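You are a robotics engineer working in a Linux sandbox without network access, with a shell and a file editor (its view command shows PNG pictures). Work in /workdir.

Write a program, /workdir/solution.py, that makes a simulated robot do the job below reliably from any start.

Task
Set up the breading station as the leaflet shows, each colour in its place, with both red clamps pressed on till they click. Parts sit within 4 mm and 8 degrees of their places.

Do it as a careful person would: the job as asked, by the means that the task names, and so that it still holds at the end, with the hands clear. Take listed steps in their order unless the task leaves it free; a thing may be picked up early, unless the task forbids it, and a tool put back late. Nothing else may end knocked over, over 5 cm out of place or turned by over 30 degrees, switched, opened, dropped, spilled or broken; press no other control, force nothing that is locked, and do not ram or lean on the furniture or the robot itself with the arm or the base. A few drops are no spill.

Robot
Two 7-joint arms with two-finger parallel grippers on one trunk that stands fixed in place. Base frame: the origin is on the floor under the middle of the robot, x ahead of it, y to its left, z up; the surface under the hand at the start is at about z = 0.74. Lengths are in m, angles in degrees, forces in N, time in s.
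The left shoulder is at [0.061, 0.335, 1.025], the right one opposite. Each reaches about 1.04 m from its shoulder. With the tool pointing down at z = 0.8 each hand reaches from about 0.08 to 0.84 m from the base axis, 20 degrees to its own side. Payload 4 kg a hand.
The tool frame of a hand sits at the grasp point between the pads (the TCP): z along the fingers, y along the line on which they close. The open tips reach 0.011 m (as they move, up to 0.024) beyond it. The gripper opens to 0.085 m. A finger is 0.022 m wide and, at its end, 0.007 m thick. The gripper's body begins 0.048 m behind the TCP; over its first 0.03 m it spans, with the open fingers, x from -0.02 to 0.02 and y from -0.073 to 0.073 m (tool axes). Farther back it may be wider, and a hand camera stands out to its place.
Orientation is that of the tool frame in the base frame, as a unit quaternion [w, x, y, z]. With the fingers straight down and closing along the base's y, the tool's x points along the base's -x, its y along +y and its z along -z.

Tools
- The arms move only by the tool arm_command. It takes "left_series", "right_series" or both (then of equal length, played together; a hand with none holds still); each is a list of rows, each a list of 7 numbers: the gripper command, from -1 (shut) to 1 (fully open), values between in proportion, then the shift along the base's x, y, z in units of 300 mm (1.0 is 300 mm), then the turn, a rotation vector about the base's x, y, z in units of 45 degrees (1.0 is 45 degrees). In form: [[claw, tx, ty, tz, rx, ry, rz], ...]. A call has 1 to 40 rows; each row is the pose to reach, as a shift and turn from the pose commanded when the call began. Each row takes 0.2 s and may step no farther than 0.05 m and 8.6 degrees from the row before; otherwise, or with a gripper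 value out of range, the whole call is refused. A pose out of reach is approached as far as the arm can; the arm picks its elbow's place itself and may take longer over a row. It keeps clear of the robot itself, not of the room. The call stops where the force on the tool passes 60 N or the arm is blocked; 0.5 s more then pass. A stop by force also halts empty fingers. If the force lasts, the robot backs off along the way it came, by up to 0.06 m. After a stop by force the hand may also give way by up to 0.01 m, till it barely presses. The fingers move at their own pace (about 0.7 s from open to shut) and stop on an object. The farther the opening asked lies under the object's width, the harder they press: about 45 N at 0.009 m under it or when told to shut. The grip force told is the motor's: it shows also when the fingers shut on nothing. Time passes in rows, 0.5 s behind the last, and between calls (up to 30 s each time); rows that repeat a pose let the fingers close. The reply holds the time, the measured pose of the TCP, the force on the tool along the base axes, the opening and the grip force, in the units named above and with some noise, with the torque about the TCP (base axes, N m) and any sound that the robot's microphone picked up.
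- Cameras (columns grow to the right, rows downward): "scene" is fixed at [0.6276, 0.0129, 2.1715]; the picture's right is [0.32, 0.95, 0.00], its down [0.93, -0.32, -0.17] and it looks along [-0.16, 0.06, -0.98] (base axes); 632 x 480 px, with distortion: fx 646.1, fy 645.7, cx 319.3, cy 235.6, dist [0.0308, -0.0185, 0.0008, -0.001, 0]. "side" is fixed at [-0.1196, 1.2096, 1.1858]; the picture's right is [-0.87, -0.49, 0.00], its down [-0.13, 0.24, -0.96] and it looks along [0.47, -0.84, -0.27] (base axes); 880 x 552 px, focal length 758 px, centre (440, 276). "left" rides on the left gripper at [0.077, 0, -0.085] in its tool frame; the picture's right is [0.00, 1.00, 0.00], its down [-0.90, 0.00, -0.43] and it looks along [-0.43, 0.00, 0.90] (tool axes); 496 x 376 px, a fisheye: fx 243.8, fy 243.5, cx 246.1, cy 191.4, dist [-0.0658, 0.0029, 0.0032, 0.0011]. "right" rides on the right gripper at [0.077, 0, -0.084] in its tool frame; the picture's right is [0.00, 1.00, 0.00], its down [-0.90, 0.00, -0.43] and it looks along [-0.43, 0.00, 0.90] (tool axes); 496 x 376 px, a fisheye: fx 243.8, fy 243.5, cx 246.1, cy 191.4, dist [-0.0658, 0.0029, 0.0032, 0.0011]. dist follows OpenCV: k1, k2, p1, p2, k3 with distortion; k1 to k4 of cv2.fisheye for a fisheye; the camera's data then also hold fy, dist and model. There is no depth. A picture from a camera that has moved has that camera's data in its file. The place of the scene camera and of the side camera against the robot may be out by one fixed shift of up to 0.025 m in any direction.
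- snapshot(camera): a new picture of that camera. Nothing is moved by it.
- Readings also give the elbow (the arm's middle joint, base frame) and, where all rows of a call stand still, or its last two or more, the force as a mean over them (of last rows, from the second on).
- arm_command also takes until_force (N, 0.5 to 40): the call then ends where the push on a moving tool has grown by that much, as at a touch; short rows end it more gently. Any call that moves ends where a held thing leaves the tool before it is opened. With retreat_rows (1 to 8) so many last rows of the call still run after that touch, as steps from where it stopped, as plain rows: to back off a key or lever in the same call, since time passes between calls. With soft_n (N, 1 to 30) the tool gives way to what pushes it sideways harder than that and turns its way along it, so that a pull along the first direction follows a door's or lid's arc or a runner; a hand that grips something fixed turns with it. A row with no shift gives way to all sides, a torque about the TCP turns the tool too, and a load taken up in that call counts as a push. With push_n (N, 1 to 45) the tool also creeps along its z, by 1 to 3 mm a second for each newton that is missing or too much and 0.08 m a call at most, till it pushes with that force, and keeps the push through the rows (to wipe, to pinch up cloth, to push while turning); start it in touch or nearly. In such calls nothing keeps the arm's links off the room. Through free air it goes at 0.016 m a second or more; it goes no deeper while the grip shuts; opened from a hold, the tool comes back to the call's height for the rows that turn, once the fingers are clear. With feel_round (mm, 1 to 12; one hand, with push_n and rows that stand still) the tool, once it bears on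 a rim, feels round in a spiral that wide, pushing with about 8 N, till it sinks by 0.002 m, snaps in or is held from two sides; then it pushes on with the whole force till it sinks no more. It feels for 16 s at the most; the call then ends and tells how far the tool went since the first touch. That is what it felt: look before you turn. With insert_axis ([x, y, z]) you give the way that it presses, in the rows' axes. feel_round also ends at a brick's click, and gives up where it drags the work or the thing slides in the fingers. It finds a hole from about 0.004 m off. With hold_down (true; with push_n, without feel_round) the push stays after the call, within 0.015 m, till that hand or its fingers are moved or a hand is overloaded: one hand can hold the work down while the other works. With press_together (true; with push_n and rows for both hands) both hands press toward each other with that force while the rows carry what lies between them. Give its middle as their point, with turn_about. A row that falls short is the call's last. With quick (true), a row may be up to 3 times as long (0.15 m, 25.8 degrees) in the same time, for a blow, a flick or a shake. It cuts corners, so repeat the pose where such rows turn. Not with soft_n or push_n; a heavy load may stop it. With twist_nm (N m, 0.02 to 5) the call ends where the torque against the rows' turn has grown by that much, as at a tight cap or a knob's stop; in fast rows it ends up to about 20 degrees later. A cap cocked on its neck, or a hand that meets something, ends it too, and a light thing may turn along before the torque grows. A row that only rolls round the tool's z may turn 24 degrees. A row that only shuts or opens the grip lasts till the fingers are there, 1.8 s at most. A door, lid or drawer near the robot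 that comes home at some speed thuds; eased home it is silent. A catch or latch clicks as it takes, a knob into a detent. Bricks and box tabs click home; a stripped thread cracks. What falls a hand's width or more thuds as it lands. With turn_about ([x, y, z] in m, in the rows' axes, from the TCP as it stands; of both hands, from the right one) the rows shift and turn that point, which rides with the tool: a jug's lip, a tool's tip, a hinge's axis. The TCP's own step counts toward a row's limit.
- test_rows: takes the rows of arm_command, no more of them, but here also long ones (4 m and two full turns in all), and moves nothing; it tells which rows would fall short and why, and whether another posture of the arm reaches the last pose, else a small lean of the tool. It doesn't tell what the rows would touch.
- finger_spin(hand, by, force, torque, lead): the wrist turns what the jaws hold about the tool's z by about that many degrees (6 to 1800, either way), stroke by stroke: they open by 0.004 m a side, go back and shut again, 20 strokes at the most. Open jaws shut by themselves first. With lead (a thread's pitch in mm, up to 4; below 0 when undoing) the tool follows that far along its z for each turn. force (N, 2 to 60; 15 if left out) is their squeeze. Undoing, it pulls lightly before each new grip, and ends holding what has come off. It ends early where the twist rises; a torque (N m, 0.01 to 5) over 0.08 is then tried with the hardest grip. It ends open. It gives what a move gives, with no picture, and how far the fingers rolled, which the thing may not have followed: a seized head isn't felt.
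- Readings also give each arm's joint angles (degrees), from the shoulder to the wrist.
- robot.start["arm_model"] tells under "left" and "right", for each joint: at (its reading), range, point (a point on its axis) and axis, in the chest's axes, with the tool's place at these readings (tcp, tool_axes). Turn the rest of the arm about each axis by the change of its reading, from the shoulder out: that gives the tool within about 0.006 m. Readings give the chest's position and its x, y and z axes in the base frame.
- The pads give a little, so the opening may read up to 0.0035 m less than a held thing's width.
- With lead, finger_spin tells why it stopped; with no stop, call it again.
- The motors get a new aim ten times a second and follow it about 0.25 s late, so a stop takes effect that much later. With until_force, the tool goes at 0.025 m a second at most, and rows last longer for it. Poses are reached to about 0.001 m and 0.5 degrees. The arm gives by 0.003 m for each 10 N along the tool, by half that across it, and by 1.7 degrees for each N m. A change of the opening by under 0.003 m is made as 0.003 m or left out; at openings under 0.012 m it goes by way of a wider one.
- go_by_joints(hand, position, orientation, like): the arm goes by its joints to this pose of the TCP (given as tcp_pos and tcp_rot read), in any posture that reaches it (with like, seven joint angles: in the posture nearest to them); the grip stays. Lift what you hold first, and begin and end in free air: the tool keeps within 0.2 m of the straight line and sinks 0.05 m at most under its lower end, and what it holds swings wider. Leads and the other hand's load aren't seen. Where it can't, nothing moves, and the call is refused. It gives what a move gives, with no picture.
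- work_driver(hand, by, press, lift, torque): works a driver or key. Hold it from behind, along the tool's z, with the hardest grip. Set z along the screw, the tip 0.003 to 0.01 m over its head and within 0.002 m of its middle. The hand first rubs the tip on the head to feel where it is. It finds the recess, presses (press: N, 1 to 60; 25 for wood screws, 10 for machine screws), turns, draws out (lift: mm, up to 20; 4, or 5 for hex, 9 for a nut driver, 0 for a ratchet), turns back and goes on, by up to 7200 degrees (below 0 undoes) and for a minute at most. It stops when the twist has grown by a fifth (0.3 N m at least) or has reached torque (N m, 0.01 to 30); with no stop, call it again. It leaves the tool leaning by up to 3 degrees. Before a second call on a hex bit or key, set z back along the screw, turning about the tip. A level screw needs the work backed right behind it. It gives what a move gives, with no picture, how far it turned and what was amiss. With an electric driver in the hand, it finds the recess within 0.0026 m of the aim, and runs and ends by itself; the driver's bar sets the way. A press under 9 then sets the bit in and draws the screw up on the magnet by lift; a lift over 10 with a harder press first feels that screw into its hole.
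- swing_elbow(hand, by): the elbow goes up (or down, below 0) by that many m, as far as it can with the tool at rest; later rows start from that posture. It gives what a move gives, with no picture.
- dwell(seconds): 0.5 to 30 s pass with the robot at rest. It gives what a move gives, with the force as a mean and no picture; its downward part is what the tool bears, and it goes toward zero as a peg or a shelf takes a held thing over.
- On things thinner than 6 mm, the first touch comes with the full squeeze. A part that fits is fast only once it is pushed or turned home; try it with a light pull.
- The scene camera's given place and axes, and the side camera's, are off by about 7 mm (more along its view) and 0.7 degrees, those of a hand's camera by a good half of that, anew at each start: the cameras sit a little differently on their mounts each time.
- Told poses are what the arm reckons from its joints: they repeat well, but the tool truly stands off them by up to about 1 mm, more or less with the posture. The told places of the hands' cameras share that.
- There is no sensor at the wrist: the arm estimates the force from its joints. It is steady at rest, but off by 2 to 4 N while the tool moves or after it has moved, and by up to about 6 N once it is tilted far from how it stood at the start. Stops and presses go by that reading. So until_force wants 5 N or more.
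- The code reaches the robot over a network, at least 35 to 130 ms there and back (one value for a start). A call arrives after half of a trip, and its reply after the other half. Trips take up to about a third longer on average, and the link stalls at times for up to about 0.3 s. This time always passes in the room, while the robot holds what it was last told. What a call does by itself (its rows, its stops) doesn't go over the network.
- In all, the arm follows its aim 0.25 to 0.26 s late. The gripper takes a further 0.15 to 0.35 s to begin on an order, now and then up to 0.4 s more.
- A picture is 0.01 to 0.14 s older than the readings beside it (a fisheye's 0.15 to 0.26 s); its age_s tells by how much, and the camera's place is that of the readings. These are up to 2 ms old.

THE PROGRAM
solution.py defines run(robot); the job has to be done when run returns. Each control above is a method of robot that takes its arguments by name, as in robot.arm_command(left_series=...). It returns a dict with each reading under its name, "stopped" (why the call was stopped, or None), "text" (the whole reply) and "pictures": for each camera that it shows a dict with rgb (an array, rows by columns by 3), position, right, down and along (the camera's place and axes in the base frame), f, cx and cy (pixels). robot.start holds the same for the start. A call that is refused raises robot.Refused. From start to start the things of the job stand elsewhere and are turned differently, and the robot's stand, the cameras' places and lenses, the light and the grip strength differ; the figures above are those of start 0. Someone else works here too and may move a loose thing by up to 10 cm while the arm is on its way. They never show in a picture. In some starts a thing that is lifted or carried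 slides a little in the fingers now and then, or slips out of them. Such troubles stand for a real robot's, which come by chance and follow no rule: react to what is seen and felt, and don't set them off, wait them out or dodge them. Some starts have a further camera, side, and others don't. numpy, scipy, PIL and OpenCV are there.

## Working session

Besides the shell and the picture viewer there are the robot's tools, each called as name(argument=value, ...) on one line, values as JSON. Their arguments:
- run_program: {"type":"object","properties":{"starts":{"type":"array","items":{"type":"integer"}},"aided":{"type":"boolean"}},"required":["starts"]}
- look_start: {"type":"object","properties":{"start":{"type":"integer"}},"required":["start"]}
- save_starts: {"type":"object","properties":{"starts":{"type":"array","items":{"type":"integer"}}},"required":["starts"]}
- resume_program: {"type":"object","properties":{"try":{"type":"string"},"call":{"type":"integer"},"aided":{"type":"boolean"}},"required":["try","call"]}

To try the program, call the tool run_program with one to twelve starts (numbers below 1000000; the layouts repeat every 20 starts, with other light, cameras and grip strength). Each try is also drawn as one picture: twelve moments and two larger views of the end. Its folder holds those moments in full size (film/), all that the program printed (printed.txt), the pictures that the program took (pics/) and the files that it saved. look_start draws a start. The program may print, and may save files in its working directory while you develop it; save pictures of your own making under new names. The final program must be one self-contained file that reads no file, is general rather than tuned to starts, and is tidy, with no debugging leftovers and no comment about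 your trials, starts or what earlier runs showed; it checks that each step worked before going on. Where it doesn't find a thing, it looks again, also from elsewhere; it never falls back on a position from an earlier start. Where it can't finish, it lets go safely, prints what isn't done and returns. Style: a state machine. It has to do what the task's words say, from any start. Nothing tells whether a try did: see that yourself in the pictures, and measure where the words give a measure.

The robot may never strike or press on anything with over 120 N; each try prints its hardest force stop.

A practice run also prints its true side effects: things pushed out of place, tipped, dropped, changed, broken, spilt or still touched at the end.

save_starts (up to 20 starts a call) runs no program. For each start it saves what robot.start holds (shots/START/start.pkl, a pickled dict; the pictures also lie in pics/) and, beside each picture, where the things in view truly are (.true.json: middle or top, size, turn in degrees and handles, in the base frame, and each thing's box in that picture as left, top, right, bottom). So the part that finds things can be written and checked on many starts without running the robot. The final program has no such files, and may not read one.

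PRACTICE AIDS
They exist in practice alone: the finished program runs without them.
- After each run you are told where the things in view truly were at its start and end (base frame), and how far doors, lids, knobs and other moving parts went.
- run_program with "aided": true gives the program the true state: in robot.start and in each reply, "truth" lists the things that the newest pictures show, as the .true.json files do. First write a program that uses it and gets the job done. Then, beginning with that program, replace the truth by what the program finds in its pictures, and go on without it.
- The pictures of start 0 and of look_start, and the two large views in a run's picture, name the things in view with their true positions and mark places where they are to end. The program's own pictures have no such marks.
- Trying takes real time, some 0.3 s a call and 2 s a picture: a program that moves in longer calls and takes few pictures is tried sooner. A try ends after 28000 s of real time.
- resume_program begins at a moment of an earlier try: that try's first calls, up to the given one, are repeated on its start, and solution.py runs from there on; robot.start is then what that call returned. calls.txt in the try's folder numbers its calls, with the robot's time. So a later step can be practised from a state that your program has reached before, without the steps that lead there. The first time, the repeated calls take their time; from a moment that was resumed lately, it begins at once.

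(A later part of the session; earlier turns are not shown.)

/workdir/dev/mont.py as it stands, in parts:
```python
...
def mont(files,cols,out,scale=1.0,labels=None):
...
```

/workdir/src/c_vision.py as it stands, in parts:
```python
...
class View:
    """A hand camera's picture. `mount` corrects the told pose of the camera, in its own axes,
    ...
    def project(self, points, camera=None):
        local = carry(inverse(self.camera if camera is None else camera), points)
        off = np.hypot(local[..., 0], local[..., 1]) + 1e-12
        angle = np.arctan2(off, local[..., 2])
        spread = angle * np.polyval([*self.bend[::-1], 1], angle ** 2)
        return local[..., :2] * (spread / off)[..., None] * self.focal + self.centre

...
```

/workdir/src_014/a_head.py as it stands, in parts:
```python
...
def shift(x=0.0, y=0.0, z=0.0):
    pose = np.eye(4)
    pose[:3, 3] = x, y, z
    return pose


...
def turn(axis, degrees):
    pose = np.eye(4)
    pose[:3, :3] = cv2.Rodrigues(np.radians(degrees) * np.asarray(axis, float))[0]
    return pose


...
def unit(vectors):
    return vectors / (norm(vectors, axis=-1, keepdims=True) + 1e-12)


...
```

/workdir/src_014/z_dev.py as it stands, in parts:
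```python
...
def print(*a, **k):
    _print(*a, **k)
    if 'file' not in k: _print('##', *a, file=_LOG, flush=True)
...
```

run_program(starts=[601,602,604,605,606,609,614,617])

```text
start 601: the program ran to its end; ended at 823 s after 499 calls; force stops 0; side effects: none; picture: runs/015_start601/film.png
truly, at the start (base frame, m): breading station base middle [0.461, 0.047, 0.776], turned -87.0 degrees; white breading pan middle [0.47, 0.435, 0.764], turned -5.0 degrees; sifting grid middle [0.584, -0.229, 0.767], turned 0.0 degrees; white flour sign middle [0.555, -0.343, 0.785], turned -90.0 degrees; blue breading pan middle [0.356, 0.444, 0.764], turned -5.0 degrees; sifting grid middle [0.47, -0.229, 0.767], turned 0.0 degrees; blue buttermilk sign middle [0.61, -0.343, 0.785], turned -90.0 degrees; yellow breading pan middle [0.583, 0.426, 0.764], turned -5.0 degrees; sifting grid middle [0.326, -0.236, 0.768], turned 85.0 degrees; yellow crumbs sign middle [0.5, -0.343, 0.785], turned -90.0 degrees; blue-topped salt shaker middle [0.347, 0.329, 0.787], turned -95.0 degrees; black-topped pepper shaker middle [0.574, 0.311, 0.787], turned -95.0 degrees; purple-topped garlic shaker middle [0.428, 0.338, 0.787], turned 68.0 degrees; green measuring teaspoon middle [0.439, -0.37, 0.801], turned -90.0 degrees; orange measuring tablespoon middle [0.445, -0.316, 0.807], turned -90.0 degrees; red rim clamp middle [0.369, -0.328, 0.753], turned 87.0 degrees
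truly, at the end (base frame, m): breading station base middle [0.461, 0.047, 0.776], turned -87.0 degrees; white breading pan middle [0.418, 0.169, 0.78], turned 93.0 degrees; sifting grid middle [0.424, 0.045, 0.787], turned 93.0 degrees; white flour sign middle [0.501, 0.174, 0.801], turned -87.0 degrees; blue breading pan middle [0.424, 0.045, 0.78], turned 93.0 degrees; sifting grid middle [0.417, 0.169, 0.787], turned 93.0 degrees; blue buttermilk sign middle [0.509, 0.05, 0.801], turned -87.0 degrees; yellow breading pan middle [0.431, -0.078, 0.78], turned -87.0 degrees; sifting grid middle [0.43, -0.079, 0.787], turned 93.0 degrees; yellow crumbs sign middle [0.513, -0.074, 0.801], turned -87.0 degrees; blue-topped salt shaker middle [0.541, 0.201, 0.803], turned -72.0 degrees; black-topped pepper shaker middle [0.544, 0.127, 0.803], turned -91.0 degrees; purple-topped garlic shaker middle [0.548, 0.053, 0.803], turned 72.0 degrees; green measuring teaspoon middle [0.556, -0.032, 0.817], turned -86.0 degrees; orange measuring tablespoon middle [0.563, -0.103, 0.823], turned -87.0 degrees; red rim clamp middle [0.427, -0.016, 0.81], turned 93.0 degrees
The breading station is set up.

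start 602: the program ran to its end; ended at 825 s after 516 calls; force stops 0; side effects: none; picture: runs/015_start602/film.png
truly, at the start (base frame, m): breading station base middle [0.489, 0.001, 0.776], turned -92.0 degrees; white breading pan middle [0.529, 0.409, 0.764], turned -9.0 degrees; sifting grid middle [0.634, -0.279, 0.767], turned 0.0 degrees; white flour sign middle [0.605, -0.393, 0.785], turned -90.0 degrees; blue breading pan middle [0.417, 0.428, 0.764], turned -9.0 degrees; sifting grid middle [0.52, -0.279, 0.767], turned 0.0 degrees; blue buttermilk sign middle [0.66, -0.393, 0.785], turned -90.0 degrees; yellow breading pan middle [0.642, 0.391, 0.764], turned -9.0 degrees; sifting grid middle [0.4, -0.291, 0.768], turned 117.0 degrees; yellow crumbs sign middle [0.55, -0.393, 0.785], turned -90.0 degrees; blue-topped salt shaker middle [0.398, 0.313, 0.787], turned -99.0 degrees; black-topped pepper shaker middle [0.623, 0.276, 0.787], turned -99.0 degrees; purple-topped garlic shaker middle [0.553, 0.284, 0.787], turned -7.0 degrees; green measuring teaspoon middle [0.489, -0.42, 0.801], turned -90.0 degrees; orange measuring tablespoon middle [0.495, -0.367, 0.807], turned -90.0 degrees; red rim clamp middle [0.435, -0.393, 0.753], turned -90.0 degrees
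truly, at the end (base frame, m): breading station base middle [0.489, 0.001, 0.776], turned -92.0 degrees; white breading pan middle [0.455, 0.126, 0.78], turned -92.0 degrees; sifting grid middle [0.455, 0.127, 0.787], turned 88.0 degrees; white flour sign middle [0.54, 0.124, 0.801], turned -92.0 degrees; blue breading pan middle [0.452, 0.002, 0.78], turned 88.0 degrees; sifting grid middle [0.451, 0.002, 0.787], turned 88.0 degrees; blue buttermilk sign middle [0.536, 0.001, 0.801], turned -92.0 degrees; yellow breading pan middle [0.448, -0.121, 0.78], turned 89.0 degrees; sifting grid middle [0.448, -0.122, 0.787], turned 88.0 degrees; yellow crumbs sign middle [0.533, -0.123, 0.801], turned -92.0 degrees; blue-topped salt shaker middle [0.58, 0.148, 0.803], turned -108.0 degrees; black-topped pepper shaker middle [0.577, 0.074, 0.803], turned -97.0 degrees; purple-topped garlic shaker middle [0.575, -0.002, 0.803], turned -7.0 degrees; green measuring teaspoon middle [0.577, -0.087, 0.817], turned -91.0 degrees; orange measuring tablespoon middle [0.578, -0.156, 0.823], turned -91.0 degrees; red rim clamp middle [0.453, 0.064, 0.81], turned 89.0 degrees
blue pan: not between the fingers
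The breading station is set up.

start 604: the program ran to its end; ended at 931 s after 573 calls; force stops 0; side effects: none; picture: runs/015_start604/film.png
truly, at the start (base frame, m): breading station base middle [0.435, 0.0, 0.776], turned -90.0 degrees; white breading pan middle [0.407, 0.381, 0.764], turned -3.0 degrees; sifting grid middle [0.527, -0.277, 0.767], turned 2.0 degrees; white flour sign middle [0.502, -0.392, 0.785], turned -88.0 degrees; blue breading pan middle [0.294, 0.387, 0.764], turned -3.0 degrees; sifting grid middle [0.413, -0.281, 0.767], turned 2.0 degrees; blue buttermilk sign middle [0.557, -0.389, 0.785], turned -88.0 degrees; yellow breading pan middle [0.528, 0.385, 0.764], turned 179.0 degrees; sifting grid middle [0.293, -0.271, 0.768], turned 105.0 degrees; yellow crumbs sign middle [0.447, -0.394, 0.785], turned -88.0 degrees; blue-topped salt shaker middle [0.288, 0.271, 0.787], turned -93.0 degrees; black-topped pepper shaker middle [0.516, 0.26, 0.787], turned -93.0 degrees; purple-topped garlic shaker middle [0.402, 0.265, 0.787], turned -93.0 degrees; green measuring teaspoon middle [0.387, -0.423, 0.801], turned -88.0 degrees; orange measuring tablespoon middle [0.391, -0.37, 0.807], turned -88.0 degrees; red rim clamp middle [0.333, -0.399, 0.753], turned -88.0 degrees
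truly, at the end (base frame, m): breading station base middle [0.435, 0.0, 0.776], turned -90.0 degrees; white breading pan middle [0.397, 0.123, 0.78], turned 90.0 degrees; sifting grid middle [0.397, 0.125, 0.787], turned 90.0 degrees; white flour sign middle [0.484, 0.123, 0.801], turned -90.0 degrees; blue breading pan middle [0.398, 0.0, 0.78], turned 90.0 degrees; sifting grid middle [0.398, -0.001, 0.787], turned 90.0 degrees; blue buttermilk sign middle [0.482, 0.001, 0.801], turned -90.0 degrees; yellow breading pan middle [0.397, -0.123, 0.78], turned 90.0 degrees; sifting grid middle [0.397, -0.124, 0.787], turned 90.0 degrees; yellow crumbs sign middle [0.482, -0.123, 0.801], turned -90.0 degrees; blue-topped salt shaker middle [0.522, 0.15, 0.803], turned -91.0 degrees; black-topped pepper shaker middle [0.52, 0.075, 0.803], turned -95.0 degrees; purple-topped garlic shaker middle [0.52, -0.001, 0.803], turned -109.0 degrees; green measuring teaspoon middle [0.525, -0.085, 0.817], turned -91.0 degrees; orange measuring tablespoon middle [0.528, -0.155, 0.823], turned -90.0 degrees; red rim clamp middle [0.397, -0.062, 0.81], turned 90.0 degrees
clamp: it did not go in
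white sign: it is not in the fingers
white sign: set down to be taken anew
white sign: it did not go in
The breading station is set up.

start 605: the program ran to its end; ended at 792 s after 492 calls; force stops 0; side effects: none; picture: runs/015_start605/film.png
truly, at the start (base frame, m): breading station base middle [0.482, 0.003, 0.776], turned 91.0 degrees; white breading pan middle [0.417, 0.393, 0.764], turned -3.0 degrees; sifting grid middle [0.534, -0.279, 0.767], turned 0.0 degrees; white flour sign middle [0.505, -0.393, 0.785], turned -90.0 degrees; blue breading pan middle [0.303, 0.398, 0.764], turned -3.0 degrees; sifting grid middle [0.42, -0.279, 0.767], turned 0.0 degrees; blue buttermilk sign middle [0.56, -0.393, 0.785], turned -90.0 degrees; yellow breading pan middle [0.531, 0.387, 0.764], turned -3.0 degrees; sifting grid middle [0.305, -0.3, 0.767], turned -89.0 degrees; yellow crumbs sign middle [0.45, -0.393, 0.785], turned -90.0 degrees; blue-topped salt shaker middle [0.297, 0.282, 0.787], turned -93.0 degrees; black-topped pepper shaker middle [0.525, 0.271, 0.787], turned -93.0 degrees; purple-topped garlic shaker middle [0.411, 0.277, 0.787], turned -93.0 degrees; green measuring teaspoon middle [0.389, -0.42, 0.801], turned -90.0 degrees; orange measuring tablespoon middle [0.395, -0.367, 0.807], turned -90.0 degrees; red rim clamp middle [0.334, -0.37, 0.753], turned -12.0 degrees
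truly, at the end (base frame, m): breading station base middle [0.482, 0.003, 0.776], turned 91.0 degrees; white breading pan middle [0.523, -0.12, 0.78], turned -89.0 degrees; sifting grid middle [0.519, 0.004, 0.787], turned 92.0 degrees; white flour sign middle [0.438, -0.122, 0.801], turned -89.0 degrees; blue breading pan middle [0.519, 0.004, 0.78], turned -89.0 degrees; sifting grid middle [0.522, -0.12, 0.787], turned 91.0 degrees; blue buttermilk sign middle [0.435, 0.003, 0.801], turned -89.0 degrees; yellow breading pan middle [0.517, 0.127, 0.78], turned -89.0 degrees; sifting grid middle [0.517, 0.128, 0.787], turned 91.0 degrees; yellow crumbs sign middle [0.433, 0.126, 0.801], turned -89.0 degrees; blue-topped salt shaker middle [0.4, -0.149, 0.803], turned -97.0 degrees; black-topped pepper shaker middle [0.397, -0.074, 0.803], turned -178.0 degrees; purple-topped garlic shaker middle [0.395, 0.001, 0.803], turned -86.0 degrees; green measuring teaspoon middle [0.389, 0.086, 0.817], turned 92.0 degrees; orange measuring tablespoon middle [0.384, 0.155, 0.823], turned 92.0 degrees; red rim clamp middle [0.521, -0.058, 0.81], turned -89.0 degrees
The breading station is set up.

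start 606: the program ran to its end; ended at 753 s after 489 calls; force stops 0; side effects: none; picture: runs/015_start606/film.png
truly, at the start (base frame, m): breading station base middle [0.463, -0.054, 0.776], turned -90.0 degrees; white breading pan middle [0.464, 0.331, 0.764], turned 2.0 degrees; sifting grid middle [0.584, -0.329, 0.767], turned 0.0 degrees; white flour sign middle [0.555, -0.443, 0.785], turned -90.0 degrees; blue breading pan middle [0.35, 0.327, 0.764], turned 2.0 degrees; sifting grid middle [0.47, -0.329, 0.767], turned 0.0 degrees; blue buttermilk sign middle [0.61, -0.443, 0.785], turned -90.0 degrees; yellow breading pan middle [0.578, 0.335, 0.764], turned 2.0 degrees; sifting grid middle [0.356, -0.329, 0.767], turned 0.0 degrees; yellow crumbs sign middle [0.5, -0.443, 0.785], turned -90.0 degrees; blue-topped salt shaker middle [0.354, 0.211, 0.787], turned -88.0 degrees; black-topped pepper shaker middle [0.582, 0.219, 0.787], turned -88.0 degrees; purple-topped garlic shaker middle [0.476, 0.232, 0.787], turned -2.0 degrees; green measuring teaspoon middle [0.439, -0.47, 0.801], turned -90.0 degrees; orange measuring tablespoon middle [0.445, -0.417, 0.807], turned -90.0 degrees; red rim clamp middle [0.385, -0.443, 0.753], turned -90.0 degrees
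truly, at the end (base frame, m): breading station base middle [0.463, -0.054, 0.776], turned -90.0 degrees; white breading pan middle [0.427, 0.07, 0.78], turned 90.0 degrees; sifting grid middle [0.426, 0.071, 0.787], turned 90.0 degrees; white flour sign middle [0.512, 0.069, 0.801], turned -90.0 degrees; blue breading pan middle [0.427, -0.054, 0.78], turned 90.0 degrees; sifting grid middle [0.425, -0.053, 0.787], turned 90.0 degrees; blue buttermilk sign middle [0.511, -0.054, 0.801], turned -90.0 degrees; yellow breading pan middle [0.425, -0.179, 0.78], turned 90.0 degrees; sifting grid middle [0.425, -0.178, 0.787], turned 90.0 degrees; yellow crumbs sign middle [0.51, -0.177, 0.801], turned -90.0 degrees; blue-topped salt shaker middle [0.55, 0.095, 0.803], turned -94.0 degrees; black-topped pepper shaker middle [0.549, 0.021, 0.803], turned -91.0 degrees; purple-topped garlic shaker middle [0.549, -0.055, 0.803], turned 3.0 degrees; green measuring teaspoon middle [0.553, -0.139, 0.817], turned -89.0 degrees; orange measuring tablespoon middle [0.555, -0.209, 0.823], turned -90.0 degrees; red rim clamp middle [0.425, -0.115, 0.81], turned 90.0 degrees
The breading station is set up.

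start 609: the program ran to its end; ended at 841 s after 515 calls; force stops 0; side effects: none; picture: runs/015_start609/film.png
truly, at the start (base frame, m): breading station base middle [0.574, 0.047, 0.776], turned -89.0 degrees; white breading pan middle [0.515, 0.429, 0.764], turned 5.0 degrees; sifting grid middle [0.634, -0.229, 0.767], turned 0.0 degrees; white flour sign middle [0.605, -0.343, 0.785], turned -90.0 degrees; blue breading pan middle [0.402, 0.419, 0.764], turned 5.0 degrees; sifting grid middle [0.49, -0.218, 0.768], turned 176.0 degrees; blue buttermilk sign middle [0.66, -0.343, 0.785], turned -90.0 degrees; yellow breading pan middle [0.629, 0.439, 0.764], turned 5.0 degrees; sifting grid middle [0.365, -0.246, 0.768], turned 72.0 degrees; yellow crumbs sign middle [0.55, -0.343, 0.785], turned -90.0 degrees; blue-topped salt shaker middle [0.412, 0.304, 0.787], turned -85.0 degrees; black-topped pepper shaker middle [0.639, 0.323, 0.787], turned -85.0 degrees; purple-topped garlic shaker middle [0.525, 0.313, 0.787], turned -85.0 degrees; green measuring teaspoon middle [0.489, -0.37, 0.801], turned -90.0 degrees; orange measuring tablespoon middle [0.495, -0.316, 0.807], turned -90.0 degrees; red rim clamp middle [0.435, -0.343, 0.753], turned -90.0 degrees
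truly, at the end (base frame, m): breading station base middle [0.574, 0.047, 0.776], turned -89.0 degrees; white breading pan middle [0.535, 0.17, 0.78], turned 91.0 degrees; sifting grid middle [0.537, 0.045, 0.787], turned 91.0 degrees; white flour sign middle [0.617, 0.172, 0.801], turned -89.0 degrees; blue breading pan middle [0.538, 0.045, 0.78], turned 91.0 degrees; sifting grid middle [0.534, 0.17, 0.787], turned -89.0 degrees; blue buttermilk sign middle [0.622, 0.048, 0.801], turned -89.0 degrees; yellow breading pan middle [0.54, -0.077, 0.78], turned 92.0 degrees; sifting grid middle [0.539, -0.078, 0.787], turned 91.0 degrees; yellow crumbs sign middle [0.626, -0.076, 0.801], turned -89.0 degrees; blue-topped salt shaker middle [0.658, 0.198, 0.803], turned -98.0 degrees; black-topped pepper shaker middle [0.659, 0.124, 0.803], turned -81.0 degrees; purple-topped garlic shaker middle [0.66, 0.048, 0.803], turned -85.0 degrees; green measuring teaspoon middle [0.666, -0.036, 0.817], turned -89.0 degrees; orange measuring tablespoon middle [0.672, -0.107, 0.823], turned -89.0 degrees; red rim clamp middle [0.535, 0.108, 0.81], turned -89.0 degrees
yellow pan: not between the fingers
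The breading station is set up.

start 614: the program ran to its end; ended at 820 s after 506 calls; force stops 0; side effects: none; picture: runs/015_start614/film.png
truly, at the start (base frame, m): breading station base middle [0.591, -0.052, 0.776], turned -91.0 degrees; white breading pan middle [0.57, 0.32, 0.764], turned 0.0 degrees; sifting grid middle [0.684, -0.329, 0.767], turned 0.0 degrees; white flour sign middle [0.655, -0.443, 0.785], turned -90.0 degrees; blue breading pan middle [0.456, 0.32, 0.764], turned 0.0 degrees; sifting grid middle [0.57, -0.329, 0.767], turned 0.0 degrees; blue buttermilk sign middle [0.71, -0.443, 0.785], turned -90.0 degrees; yellow breading pan middle [0.684, 0.32, 0.764], turned 0.0 degrees; sifting grid middle [0.422, -0.341, 0.768], turned 125.0 degrees; yellow crumbs sign middle [0.6, -0.443, 0.785], turned -90.0 degrees; blue-topped salt shaker middle [0.456, 0.204, 0.787], turned -90.0 degrees; black-topped pepper shaker middle [0.626, 0.214, 0.787], turned 11.0 degrees; purple-topped garlic shaker middle [0.538, 0.211, 0.787], turned -90.0 degrees; green measuring teaspoon middle [0.539, -0.47, 0.801], turned -90.0 degrees; orange measuring tablespoon middle [0.545, -0.417, 0.807], turned -90.0 degrees; red rim clamp middle [0.485, -0.443, 0.753], turned -90.0 degrees
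truly, at the end (base frame, m): breading station base middle [0.591, -0.052, 0.776], turned -91.0 degrees; white breading pan middle [0.556, 0.071, 0.78], turned 89.0 degrees; sifting grid middle [0.554, -0.052, 0.787], turned 90.0 degrees; white flour sign middle [0.639, 0.071, 0.801], turned -90.0 degrees; blue breading pan middle [0.554, -0.051, 0.78], turned 90.0 degrees; sifting grid middle [0.555, 0.074, 0.787], turned 90.0 degrees; blue buttermilk sign middle [0.638, -0.052, 0.801], turned 89.0 degrees; yellow breading pan middle [0.553, -0.175, 0.78], turned 90.0 degrees; sifting grid middle [0.552, -0.176, 0.787], turned 89.0 degrees; yellow crumbs sign middle [0.638, -0.177, 0.801], turned -91.0 degrees; blue-topped salt shaker middle [0.679, 0.097, 0.803], turned -94.0 degrees; black-topped pepper shaker middle [0.678, 0.022, 0.803], turned 5.0 degrees; purple-topped garlic shaker middle [0.677, -0.054, 0.803], turned 172.0 degrees; green measuring teaspoon middle [0.681, -0.138, 0.817], turned -91.0 degrees; orange measuring tablespoon middle [0.683, -0.207, 0.823], turned -91.0 degrees; red rim clamp middle [0.553, -0.114, 0.81], turned 89.0 degrees
yellow pan: not between the fingers
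The breading station is set up.

start 617: the program ran to its end; ended at 960 s after 576 calls; force stops 0; side effects: none; picture: runs/015_start617/film.png
truly, at the start (base frame, m): breading station base middle [0.547, 0.147, 0.776], turned -91.0 degrees; white breading pan middle [0.57, 0.527, 0.764], turned -1.0 degrees; sifting grid middle [0.684, -0.129, 0.767], turned 0.0 degrees; white flour sign middle [0.655, -0.243, 0.785], turned -90.0 degrees; blue breading pan middle [0.456, 0.528, 0.764], turned -1.0 degrees; sifting grid middle [0.57, -0.129, 0.767], turned 0.0 degrees; blue buttermilk sign middle [0.71, -0.243, 0.785], turned -90.0 degrees; yellow breading pan middle [0.684, 0.525, 0.764], turned -1.0 degrees; sifting grid middle [0.456, -0.129, 0.767], turned 0.0 degrees; yellow crumbs sign middle [0.6, -0.243, 0.785], turned -90.0 degrees; blue-topped salt shaker middle [0.455, 0.412, 0.787], turned -91.0 degrees; black-topped pepper shaker middle [0.683, 0.409, 0.787], turned -91.0 degrees; purple-topped garlic shaker middle [0.542, 0.421, 0.787], turned 37.0 degrees; green measuring teaspoon middle [0.539, -0.27, 0.801], turned -90.0 degrees; orange measuring tablespoon middle [0.598, -0.149, 0.763], turned 138.0 degrees; red rim clamp middle [0.48, -0.22, 0.753], turned 22.0 degrees
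truly, at the end (base frame, m): breading station base middle [0.547, 0.147, 0.776], turned -91.0 degrees; white breading pan middle [0.511, 0.272, 0.78], turned -91.0 degrees; sifting grid middle [0.51, 0.147, 0.787], turned 89.0 degrees; white flour sign middle [0.597, 0.271, 0.801], turned -91.0 degrees; blue breading pan middle [0.51, 0.147, 0.78], turned 90.0 degrees; sifting grid middle [0.507, 0.022, 0.787], turned 89.0 degrees; blue buttermilk sign middle [0.596, 0.147, 0.801], turned -91.0 degrees; yellow breading pan middle [0.508, 0.024, 0.78], turned 89.0 degrees; sifting grid middle [0.512, 0.272, 0.787], turned 89.0 degrees; yellow crumbs sign middle [0.591, 0.023, 0.801], turned -91.0 degrees; blue-topped salt shaker middle [0.636, 0.296, 0.803], turned -97.0 degrees; black-topped pepper shaker middle [0.635, 0.221, 0.803], turned -91.0 degrees; purple-topped garlic shaker middle [0.633, 0.146, 0.803], turned 32.0 degrees; green measuring teaspoon middle [0.636, 0.061, 0.817], turned -92.0 degrees; orange measuring tablespoon middle [0.641, -0.008, 0.823], turned -90.0 degrees; red rim clamp middle [0.51, 0.21, 0.81], turned 89.0 degrees
orange spoon: set down to be taken anew
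orange spoon: it has moved
orange spoon: it did not go in
orange spoon: it did not go in
orange spoon: it did not go in
green spoon: it did not go in
The breading station is set up.
```

```bash
cd /workdir && ls runs/015_start604 && ls runs/015_start604/film | tr '\n' ' '; cmp solution.py runs/015_start604/solution.py && echo same; grep -l "truly" runs/015_start604/* 2>/dev/null; ls dev | tr '\n' ' '
```

```text
calls.txt
film
film.png
pics
printed.txt
solution.py
00_0s.png 01_38s.png 02_80s.png 03_116s.png 04_173s.png 05_216s.png 06_305s.png 07_379s.png 08_530s.png 09_727s.png 10_808s.png 11_931s.png same
ba.py cam0.py col.py corr0.pkl corr1.pkl dims.py e40.py e41.py e42.py e43.py e44.py e45.py e50.py e51.py e52.py e53.py e54.py e55.py ed.py g.py joints.npy lg.sh lib0.py load.py m2.py m3.py mbase.py meas.py mont.py o1.txt o2.txt ortho.py plot.py state200.pkl state202.pkl state203.pkl state204.pkl state205.pkl state206.pkl state207.pkl state213.pkl state214.pkl state218.pkl state219.pkl state301.pkl state302.pkl state304.pkl state305.pkl state306.pkl state313.pkl state314.pkl state317.pkl t1.py t10.py t11.py t12.py t13.py t14.py t15.py t16.py t17.py t18.py t2.py t20.py t21.py t22.py t23.py t24.py t25.py t26.py t27.py t28.py t29.py t3.py t30.py t31.py t32.py t33.py t4.py t40.py t41.py t42.py t43.py t44.py t45.py t46.py t47.py t48.py t49.py t5.py t50.py t51.py t52.py t53.py t54.py t55.py t56.py t57.py t58.py t59.py t6.py t60.py t6b.py t7.py t8.py t9.py tab.py x1.py x2.py x_track.py x_twist.py 
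```

View /workdir/runs/015_start604/film.png

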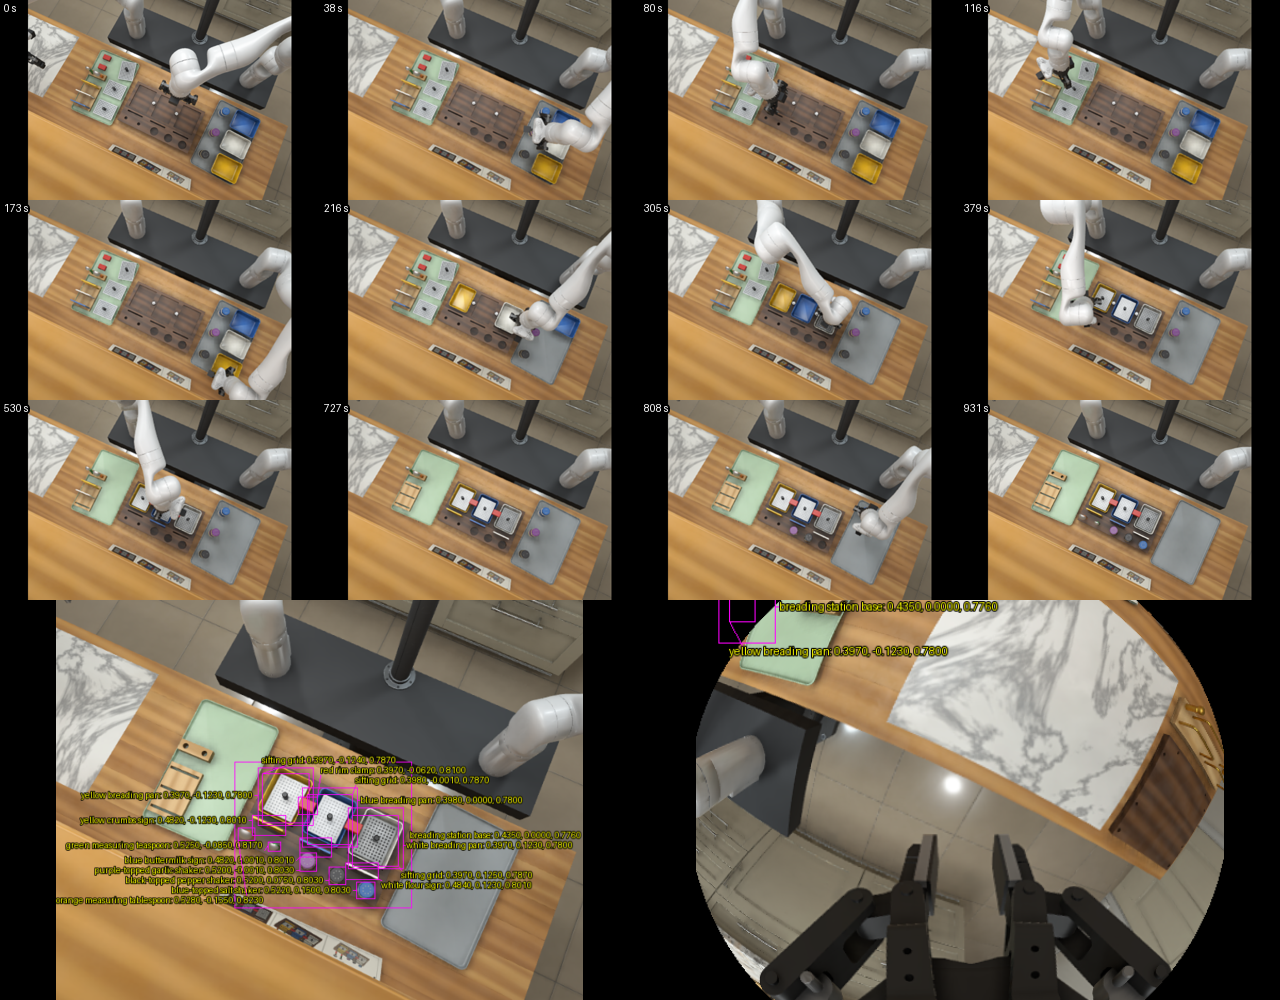

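```bash
cd /workdir/dev && cat > ends.txt <<'E'
601 461 47 -87 | 418 169 780 93, 424 45 780 93, 431 -78 780 -87 | 417 169 787 93, 424 45 787 93, 430 -79 787 93 | 501 174 801 -87, 509 50 801 -87, 513 -74 801 -87 | 541 201 803 0, 544 127 803 0, 548 53 803 0 | 556 -32 817 -86, 563 -103 823 -87 | 427 -16 810 93
602 489 1 -92 | 455 126 780 -92, 452 2 780 88, 448 -121 780 89 | 455 127 787 88, 451 2 787 88, 448 -122 787 88 | 540 124 801 -92, 536 1 801 -92, 533 -123 801 -92 | 580 148 803 0, 577 74 803 0, 575 -2 803 0 | 577 -87 817 -91, 578 -156 823 -91 | 453 64 810 89
604 435 0 -90 | 397 123 780 90, 398 0 780 90, 397 -123 780 90 | 397 125 787 90, 398 -1 787 90, 397 -124 787 90 | 484 123 801 -90, 482 1 801 -90, 482 -123 801 -90 | 522 150 803 0, 520 75 803 0, 520 -1 803 0 | 525 -85 817 -91, 528 -155 823 -90 | 397 -62 810 90
605 482 3 91 | 523 -120 780 -89, 519 4 780 -89, 517 127 780 -89 | 522 -120 787 91, 519 4 787 92, 517 128 787 91 | 438 -122 801 -89, 435 3 801 -89, 433 126 801 -89 | 400 -149 803 0, 397 -74 803 0, 395 1 803 0 | 389 86 817 92, 384 155 823 92 | 521 -58 810 -89
606 463 -54 -90 | 427 70 780 90, 427 -54 780 90, 425 -179 780 90 | 426 71 787 90, 425 -53 787 90, 425 -178 787 90 | 512 69 801 -90, 511 -54 801 -90, 510 -177 801 -90 | 550 95 803 0, 549 21 803 0, 549 -55 803 0 | 553 -139 817 -89, 555 -209 823 -90 | 425 -115 810 90
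609 574 47 -89 | 535 170 780 91, 538 45 780 91, 540 -77 780 92 | 534 170 787 -89, 537 45 787 91, 539 -78 787 91 | 617 172 801 -89, 622 48 801 -89, 626 -76 801 -89 | 658 198 803 0, 659 124 803 0, 660 48 803 0 | 666 -36 817 -89, 672 -107 823 -89 | 535 108 810 -89
614 591 -52 -91 | 556 71 780 89, 554 -51 780 90, 553 -175 780 90 | 555 74 787 90, 554 -52 787 90, 552 -176 787 89 | 639 71 801 -90, 638 -52 801 89, 638 -177 801 -91 | 679 97 803 0, 678 22 803 0, 677 -54 803 0 | 681 -138 817 -91, 683 -207 823 -91 | 553 -114 810 89
617 547 147 -91 | 511 272 780 -91, 510 147 780 90, 508 24 780 89 | 512 272 787 89, 510 147 787 89, 507 22 787 89 | 597 271 801 -91, 596 147 801 -91, 591 23 801 -91 | 636 296 803 0, 635 221 803 0, 633 146 803 0 | 636 61 817 -92, 641 -8 823 -90 | 510 210 810 89
E
cat > ends.py <<'E'
import numpy as np,sys
S=[(x,-37,780,180) for x in(-124,0,124)]+[(x,-37,787,180) for x in(-124,0,124)]+[(x,48,801,180) for x in(-124,0,124)]+[(x,87,803,0) for x in(-150,-75,0)]+[(85,90.75,817,360),(155,93.75,823,360),(62,-37,810,180)]
N='wpan bpan ypan g1 g2 g3 wsign bsign ysign bsh ksh psh green orange clamp'.split()
for l in open('ends.txt'):
    h,*r=l.split('|');s,bx,by,a=map(float,h.split());P=np.array([q.split() for q in ','.join(r).split(',')],float)
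    def err(t):
        c=(P[:,0]-bx+1j*(P[:,1]-by))*np.exp(-1j*np.radians(t));c[-1]=abs(c[-1].real)+1j*c[-1].imag
        return np.array([np.hypot(abs(q-complex(x,y)),p[2]-z) for q,p,(x,y,z,_) in zip(c,P,S)])
    t=min(np.linspace(a-.5,a+.5,21),key=lambda t:(err(t)**2).sum());e=err(t)
    ang=max(abs((p[3]-a+m/2)%m-m/2) for p,(*_,m) in zip(P,S) if m)
    print(int(s),'worst %.1f mm (%s), with the told base turn %.1f mm; worst turn %.0f deg'%(e.max(),N[e.argmax()],err(a).max(),ang))
E
python ends.py; cat mont.py; for s in 604 617; do echo $s; grep -n -i "heard\|click\|snap \|thud" ../runs/015_start$s/calls.txt | head; head -3 ../runs/015_start$s/calls.txt | cut -c1-200; done
```

```text
601 worst 2.4 mm (ysign), with the told base turn 2.4 mm; worst turn 1 deg
602 worst 1.7 mm (bsign), with the told base turn 1.9 mm; worst turn 1 deg
604 worst 2.2 mm (psh), with the told base turn 2.2 mm; worst turn 1 deg
605 worst 2.0 mm (ysign), with the told base turn 2.4 mm; worst turn 1 deg
606 worst 1.5 mm (ksh), with the told base turn 1.8 mm; worst turn 1 deg
609 worst 2.1 mm (wsign), with the told base turn 2.8 mm; worst turn 1 deg
614 worst 1.7 mm (g1), with the told base turn 2.2 mm; worst turn 1 deg
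617 worst 2.6 mm (orange), with the told base turn 3.4 mm; worst turn 1 deg
import cv2,numpy as np,sys
def mont(files,cols,out,scale=1.0,labels=None):
    ims=[cv2.imread(f) if isinstance(f,str) else f for f in files]
    ims=[cv2.resize(i,None,fx=scale,fy=scale,interpolation=cv2.INTER_CUBIC if scale>1 else cv2.INTER_AREA) for i in ims]
    h=max(i.shape[0] for i in ims);w=max(i.shape[1] for i in ims)
    rows=(len(ims)+cols-1)//cols
    M=np.zeros((rows*h,cols*w,3),np.uint8)
    for k,i in enumerate(ims):
        i=i.copy()
        if labels: cv2.putText(i,str(labels[k]),(5,20),0,0.6,(0,255,0),2)
        M[k//cols*h:k//cols*h+i.shape[0],k%cols*w:k%cols*w+i.shape[1]]=i
    cv2.imwrite(out,M)
604
1 5.0 s arm_command
2 7.1 s arm_command
3 7.2 s snapshot
617
1 3.9 s swing_elbow
2 9.7 s arm_command
3 12.4 s arm_command
```

```bash
cd /workdir/dev && ls ../runs/015_start604/pics | tail -4; cat > t61.py <<'E'
import glob,sys
from mont import mont
runs=sorted(sum((glob.glob('../runs/%s*'%r) for r in sys.argv[1:]),[]))
mont([sorted(glob.glob(r+'/pics/*.png'))[-3] for r in runs],3,'../view/a.png',1.0,[r[-3:] for r in runs])
E
python t61.py 015
```

```text
621_right.json
621_right.png
623_right.json
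623_right.png
```

View /workdir/view/a.png

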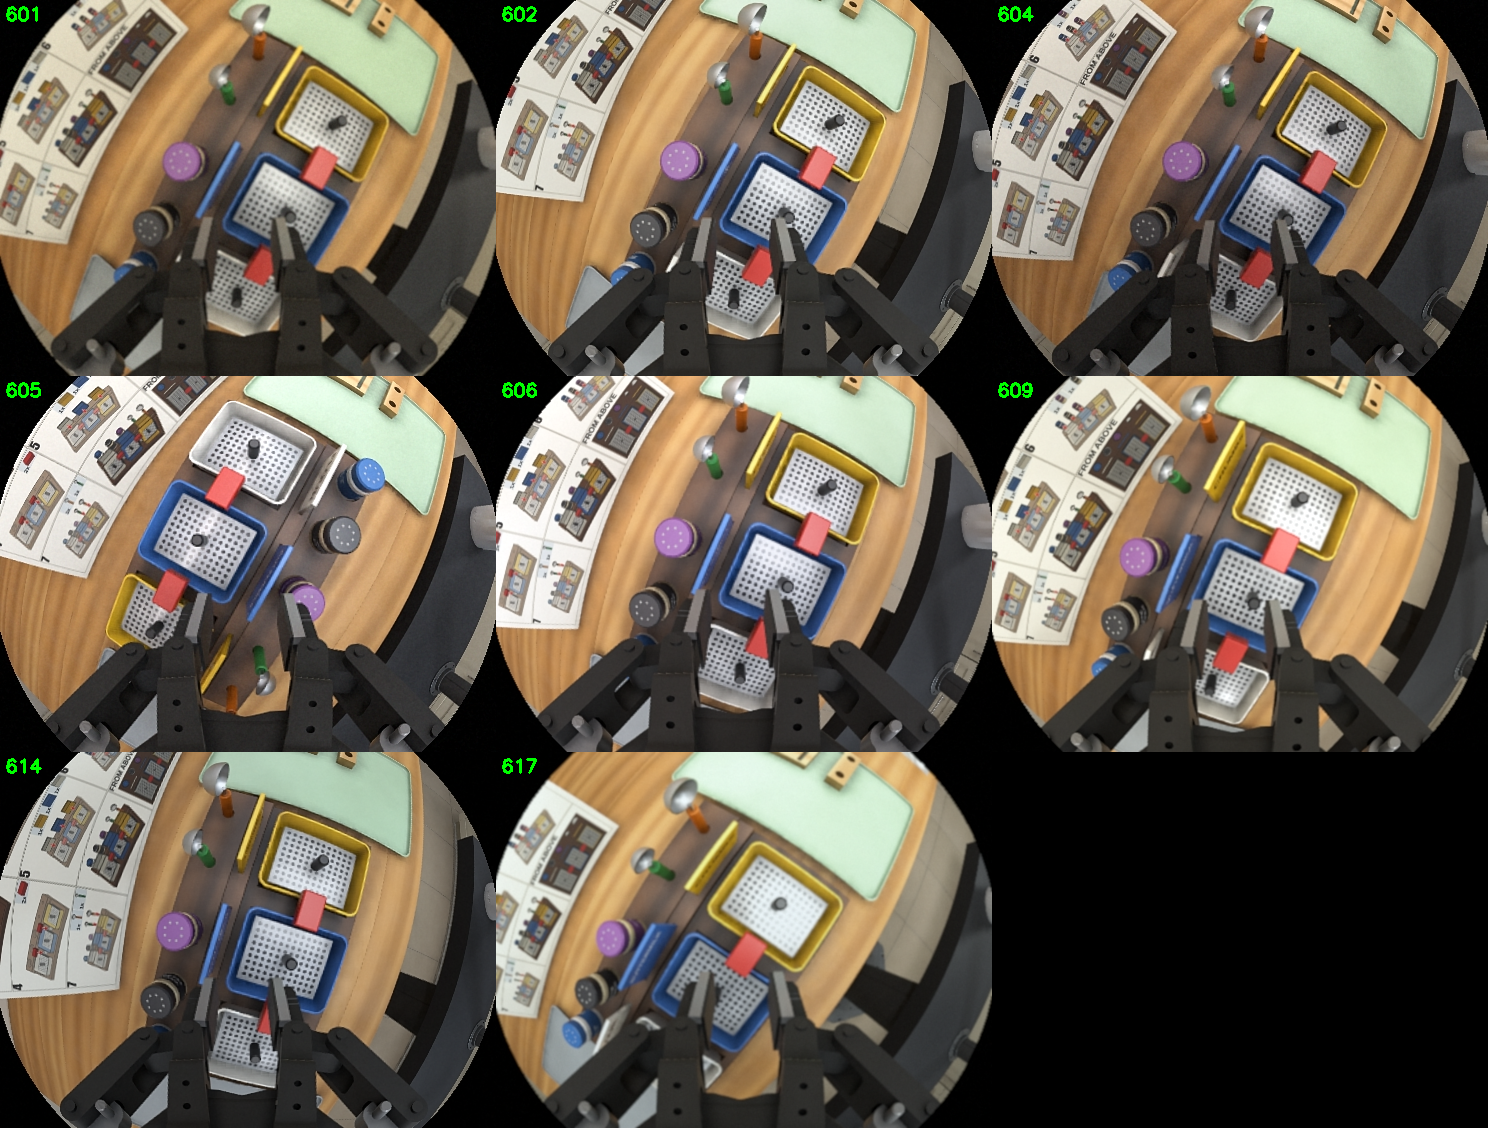

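```bash
cd /workdir/dev && cat > t62.py <<'E'
from load import *
import json
def pics(run):
    out=[]
    for f in sorted(glob.glob('../runs/%s/pics/*.json'%run)):
        j=json.load(open(f))
        if 'dist' not in j or len(j['dist'])!=4: continue
        j['rgb']=cv2.imread(f[:-4]+'png')[:,:,::-1].copy();out.append((f,j))
    return out
P=pics('015_start614')
def best(P,pt,direction,n=1):
    sc=[]
    for f,j in P:
        eye=np.array(j['position']);r=eye-pt;d=norm(r)
        if -unit(r)@np.array(j['along'])<0.8: continue
        sc.append(((unit(r)@direction)/d,f,j))
    return sorted(sc,key=lambda s:-s[0])[:n]
def cut(j,pt,size=90,s=4):
    v=View(j,shift(z=5),.08,np.eye(4),np.ones(3));c=v.project(np.array([pt]))[0]
    A=np.array([[s,0,size*s/2-c[0]*s],[0,s,size*s/2-c[1]*s]])
    return cv2.warpAffine(j['rgb'][:,:,::-1],A,(size*s,size*s),flags=cv2.INTER_CUBIC)
ims=[];lab=[]
late=P[-45:]
pt=np.array([.638,-.052,.815])
for d,l in((-X,'blue sign from front'),(X,'blue sign from back')):
    for _,f,j in best(late,pt,d,2): ims.append(cut(j,pt));lab.append(l)
pt=np.array([.456,.204,.79])
for a in range(0,360,90):
    for _,f,j in best(P[:130],pt,turn(Z,a)[:3,0]): ims.append(cut(j,pt));lab.append('blue shaker %d'%a)
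pt=np.array([.538,.211,.79])
for a in range(0,360,90):
    for _,f,j in best(P[:130],pt,turn(Z,a)[:3,0]): ims.append(cut(j,pt));lab.append('purple shaker %d'%a)
mont(ims,4,'../view/a.png',1.0,lab)
E
OMP_NUM_THREADS=1 python t62.py; ls ../view | tr '\n' ' '
```

```text
a.png b.png leaf0.png scenes0.png scenes1.png scenes2.png scenes3.png 
```

View /workdir/view/a.png

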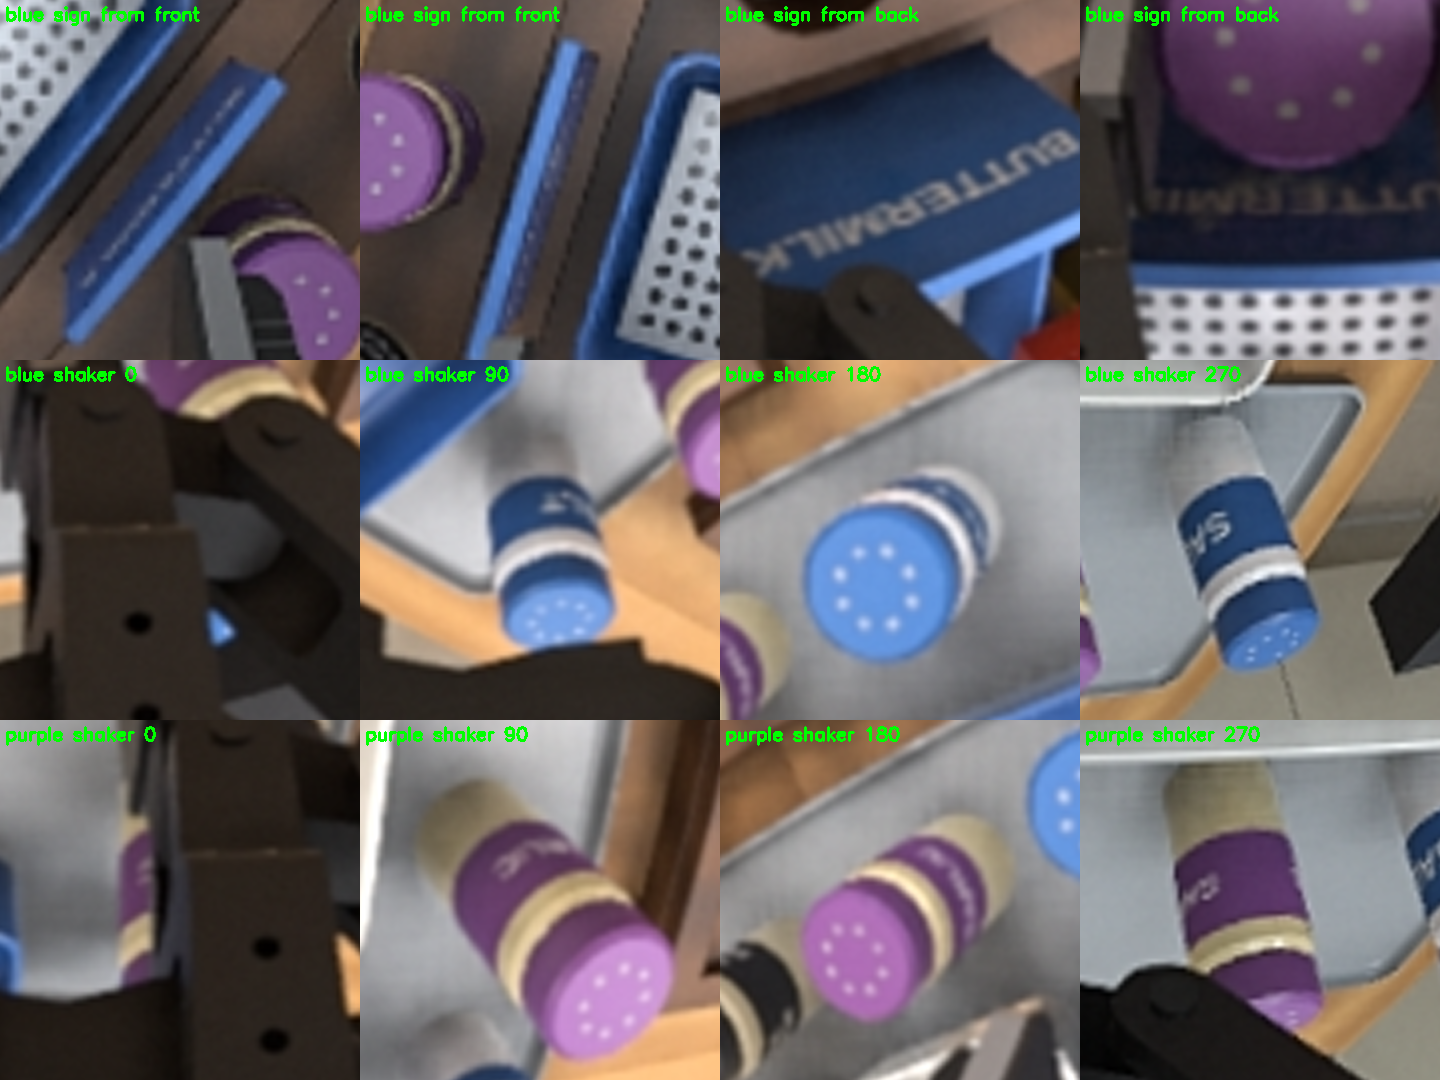

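```bash
cd /workdir/dev && cat > t63.py <<'E'
from load import *
import json
# rectify the leaflet from the sharpest close views of several runs
rows=[]
for run,(bx,by) in (('015_start602',(.489,.001)),('015_start606',(.463,-.054)),('015_start605',(.482,.003)),('015_start609',(.574,.047)),('015_start614',(.591,-.052))):
    for f in sorted(glob.glob('../runs/%s/pics/*.json'%run)):
        j=json.load(open(f))
        if len(j.get('dist',()))!=4: continue
        for name,dy in (('L',.09),('R',-.09)):
            pt=np.array([bx+.22,by+dy,.80]);eye=np.array(j['position']);r=eye-pt;d=norm(r)
            if -unit(r)@np.array(j['along'])<0.85: continue
            rows.append(((unit(r)@np.array([-.94,0,.34]))/d,name,f,pt))
ims=[];lab=[]
for name in 'LR':
    for s,_,f,pt in sorted([r for r in rows if r[1]==name],key=lambda r:-r[0])[:6:2]:
        ims.append(cv2.imread(f[:-4]+'png'));lab.append(f[17:20]+' '+f[-14:-5])
mont(ims,3,'../view/a.png',1.25,lab)
E
OMP_NUM_THREADS=1 python t63.py
```

```text
(no output)
```

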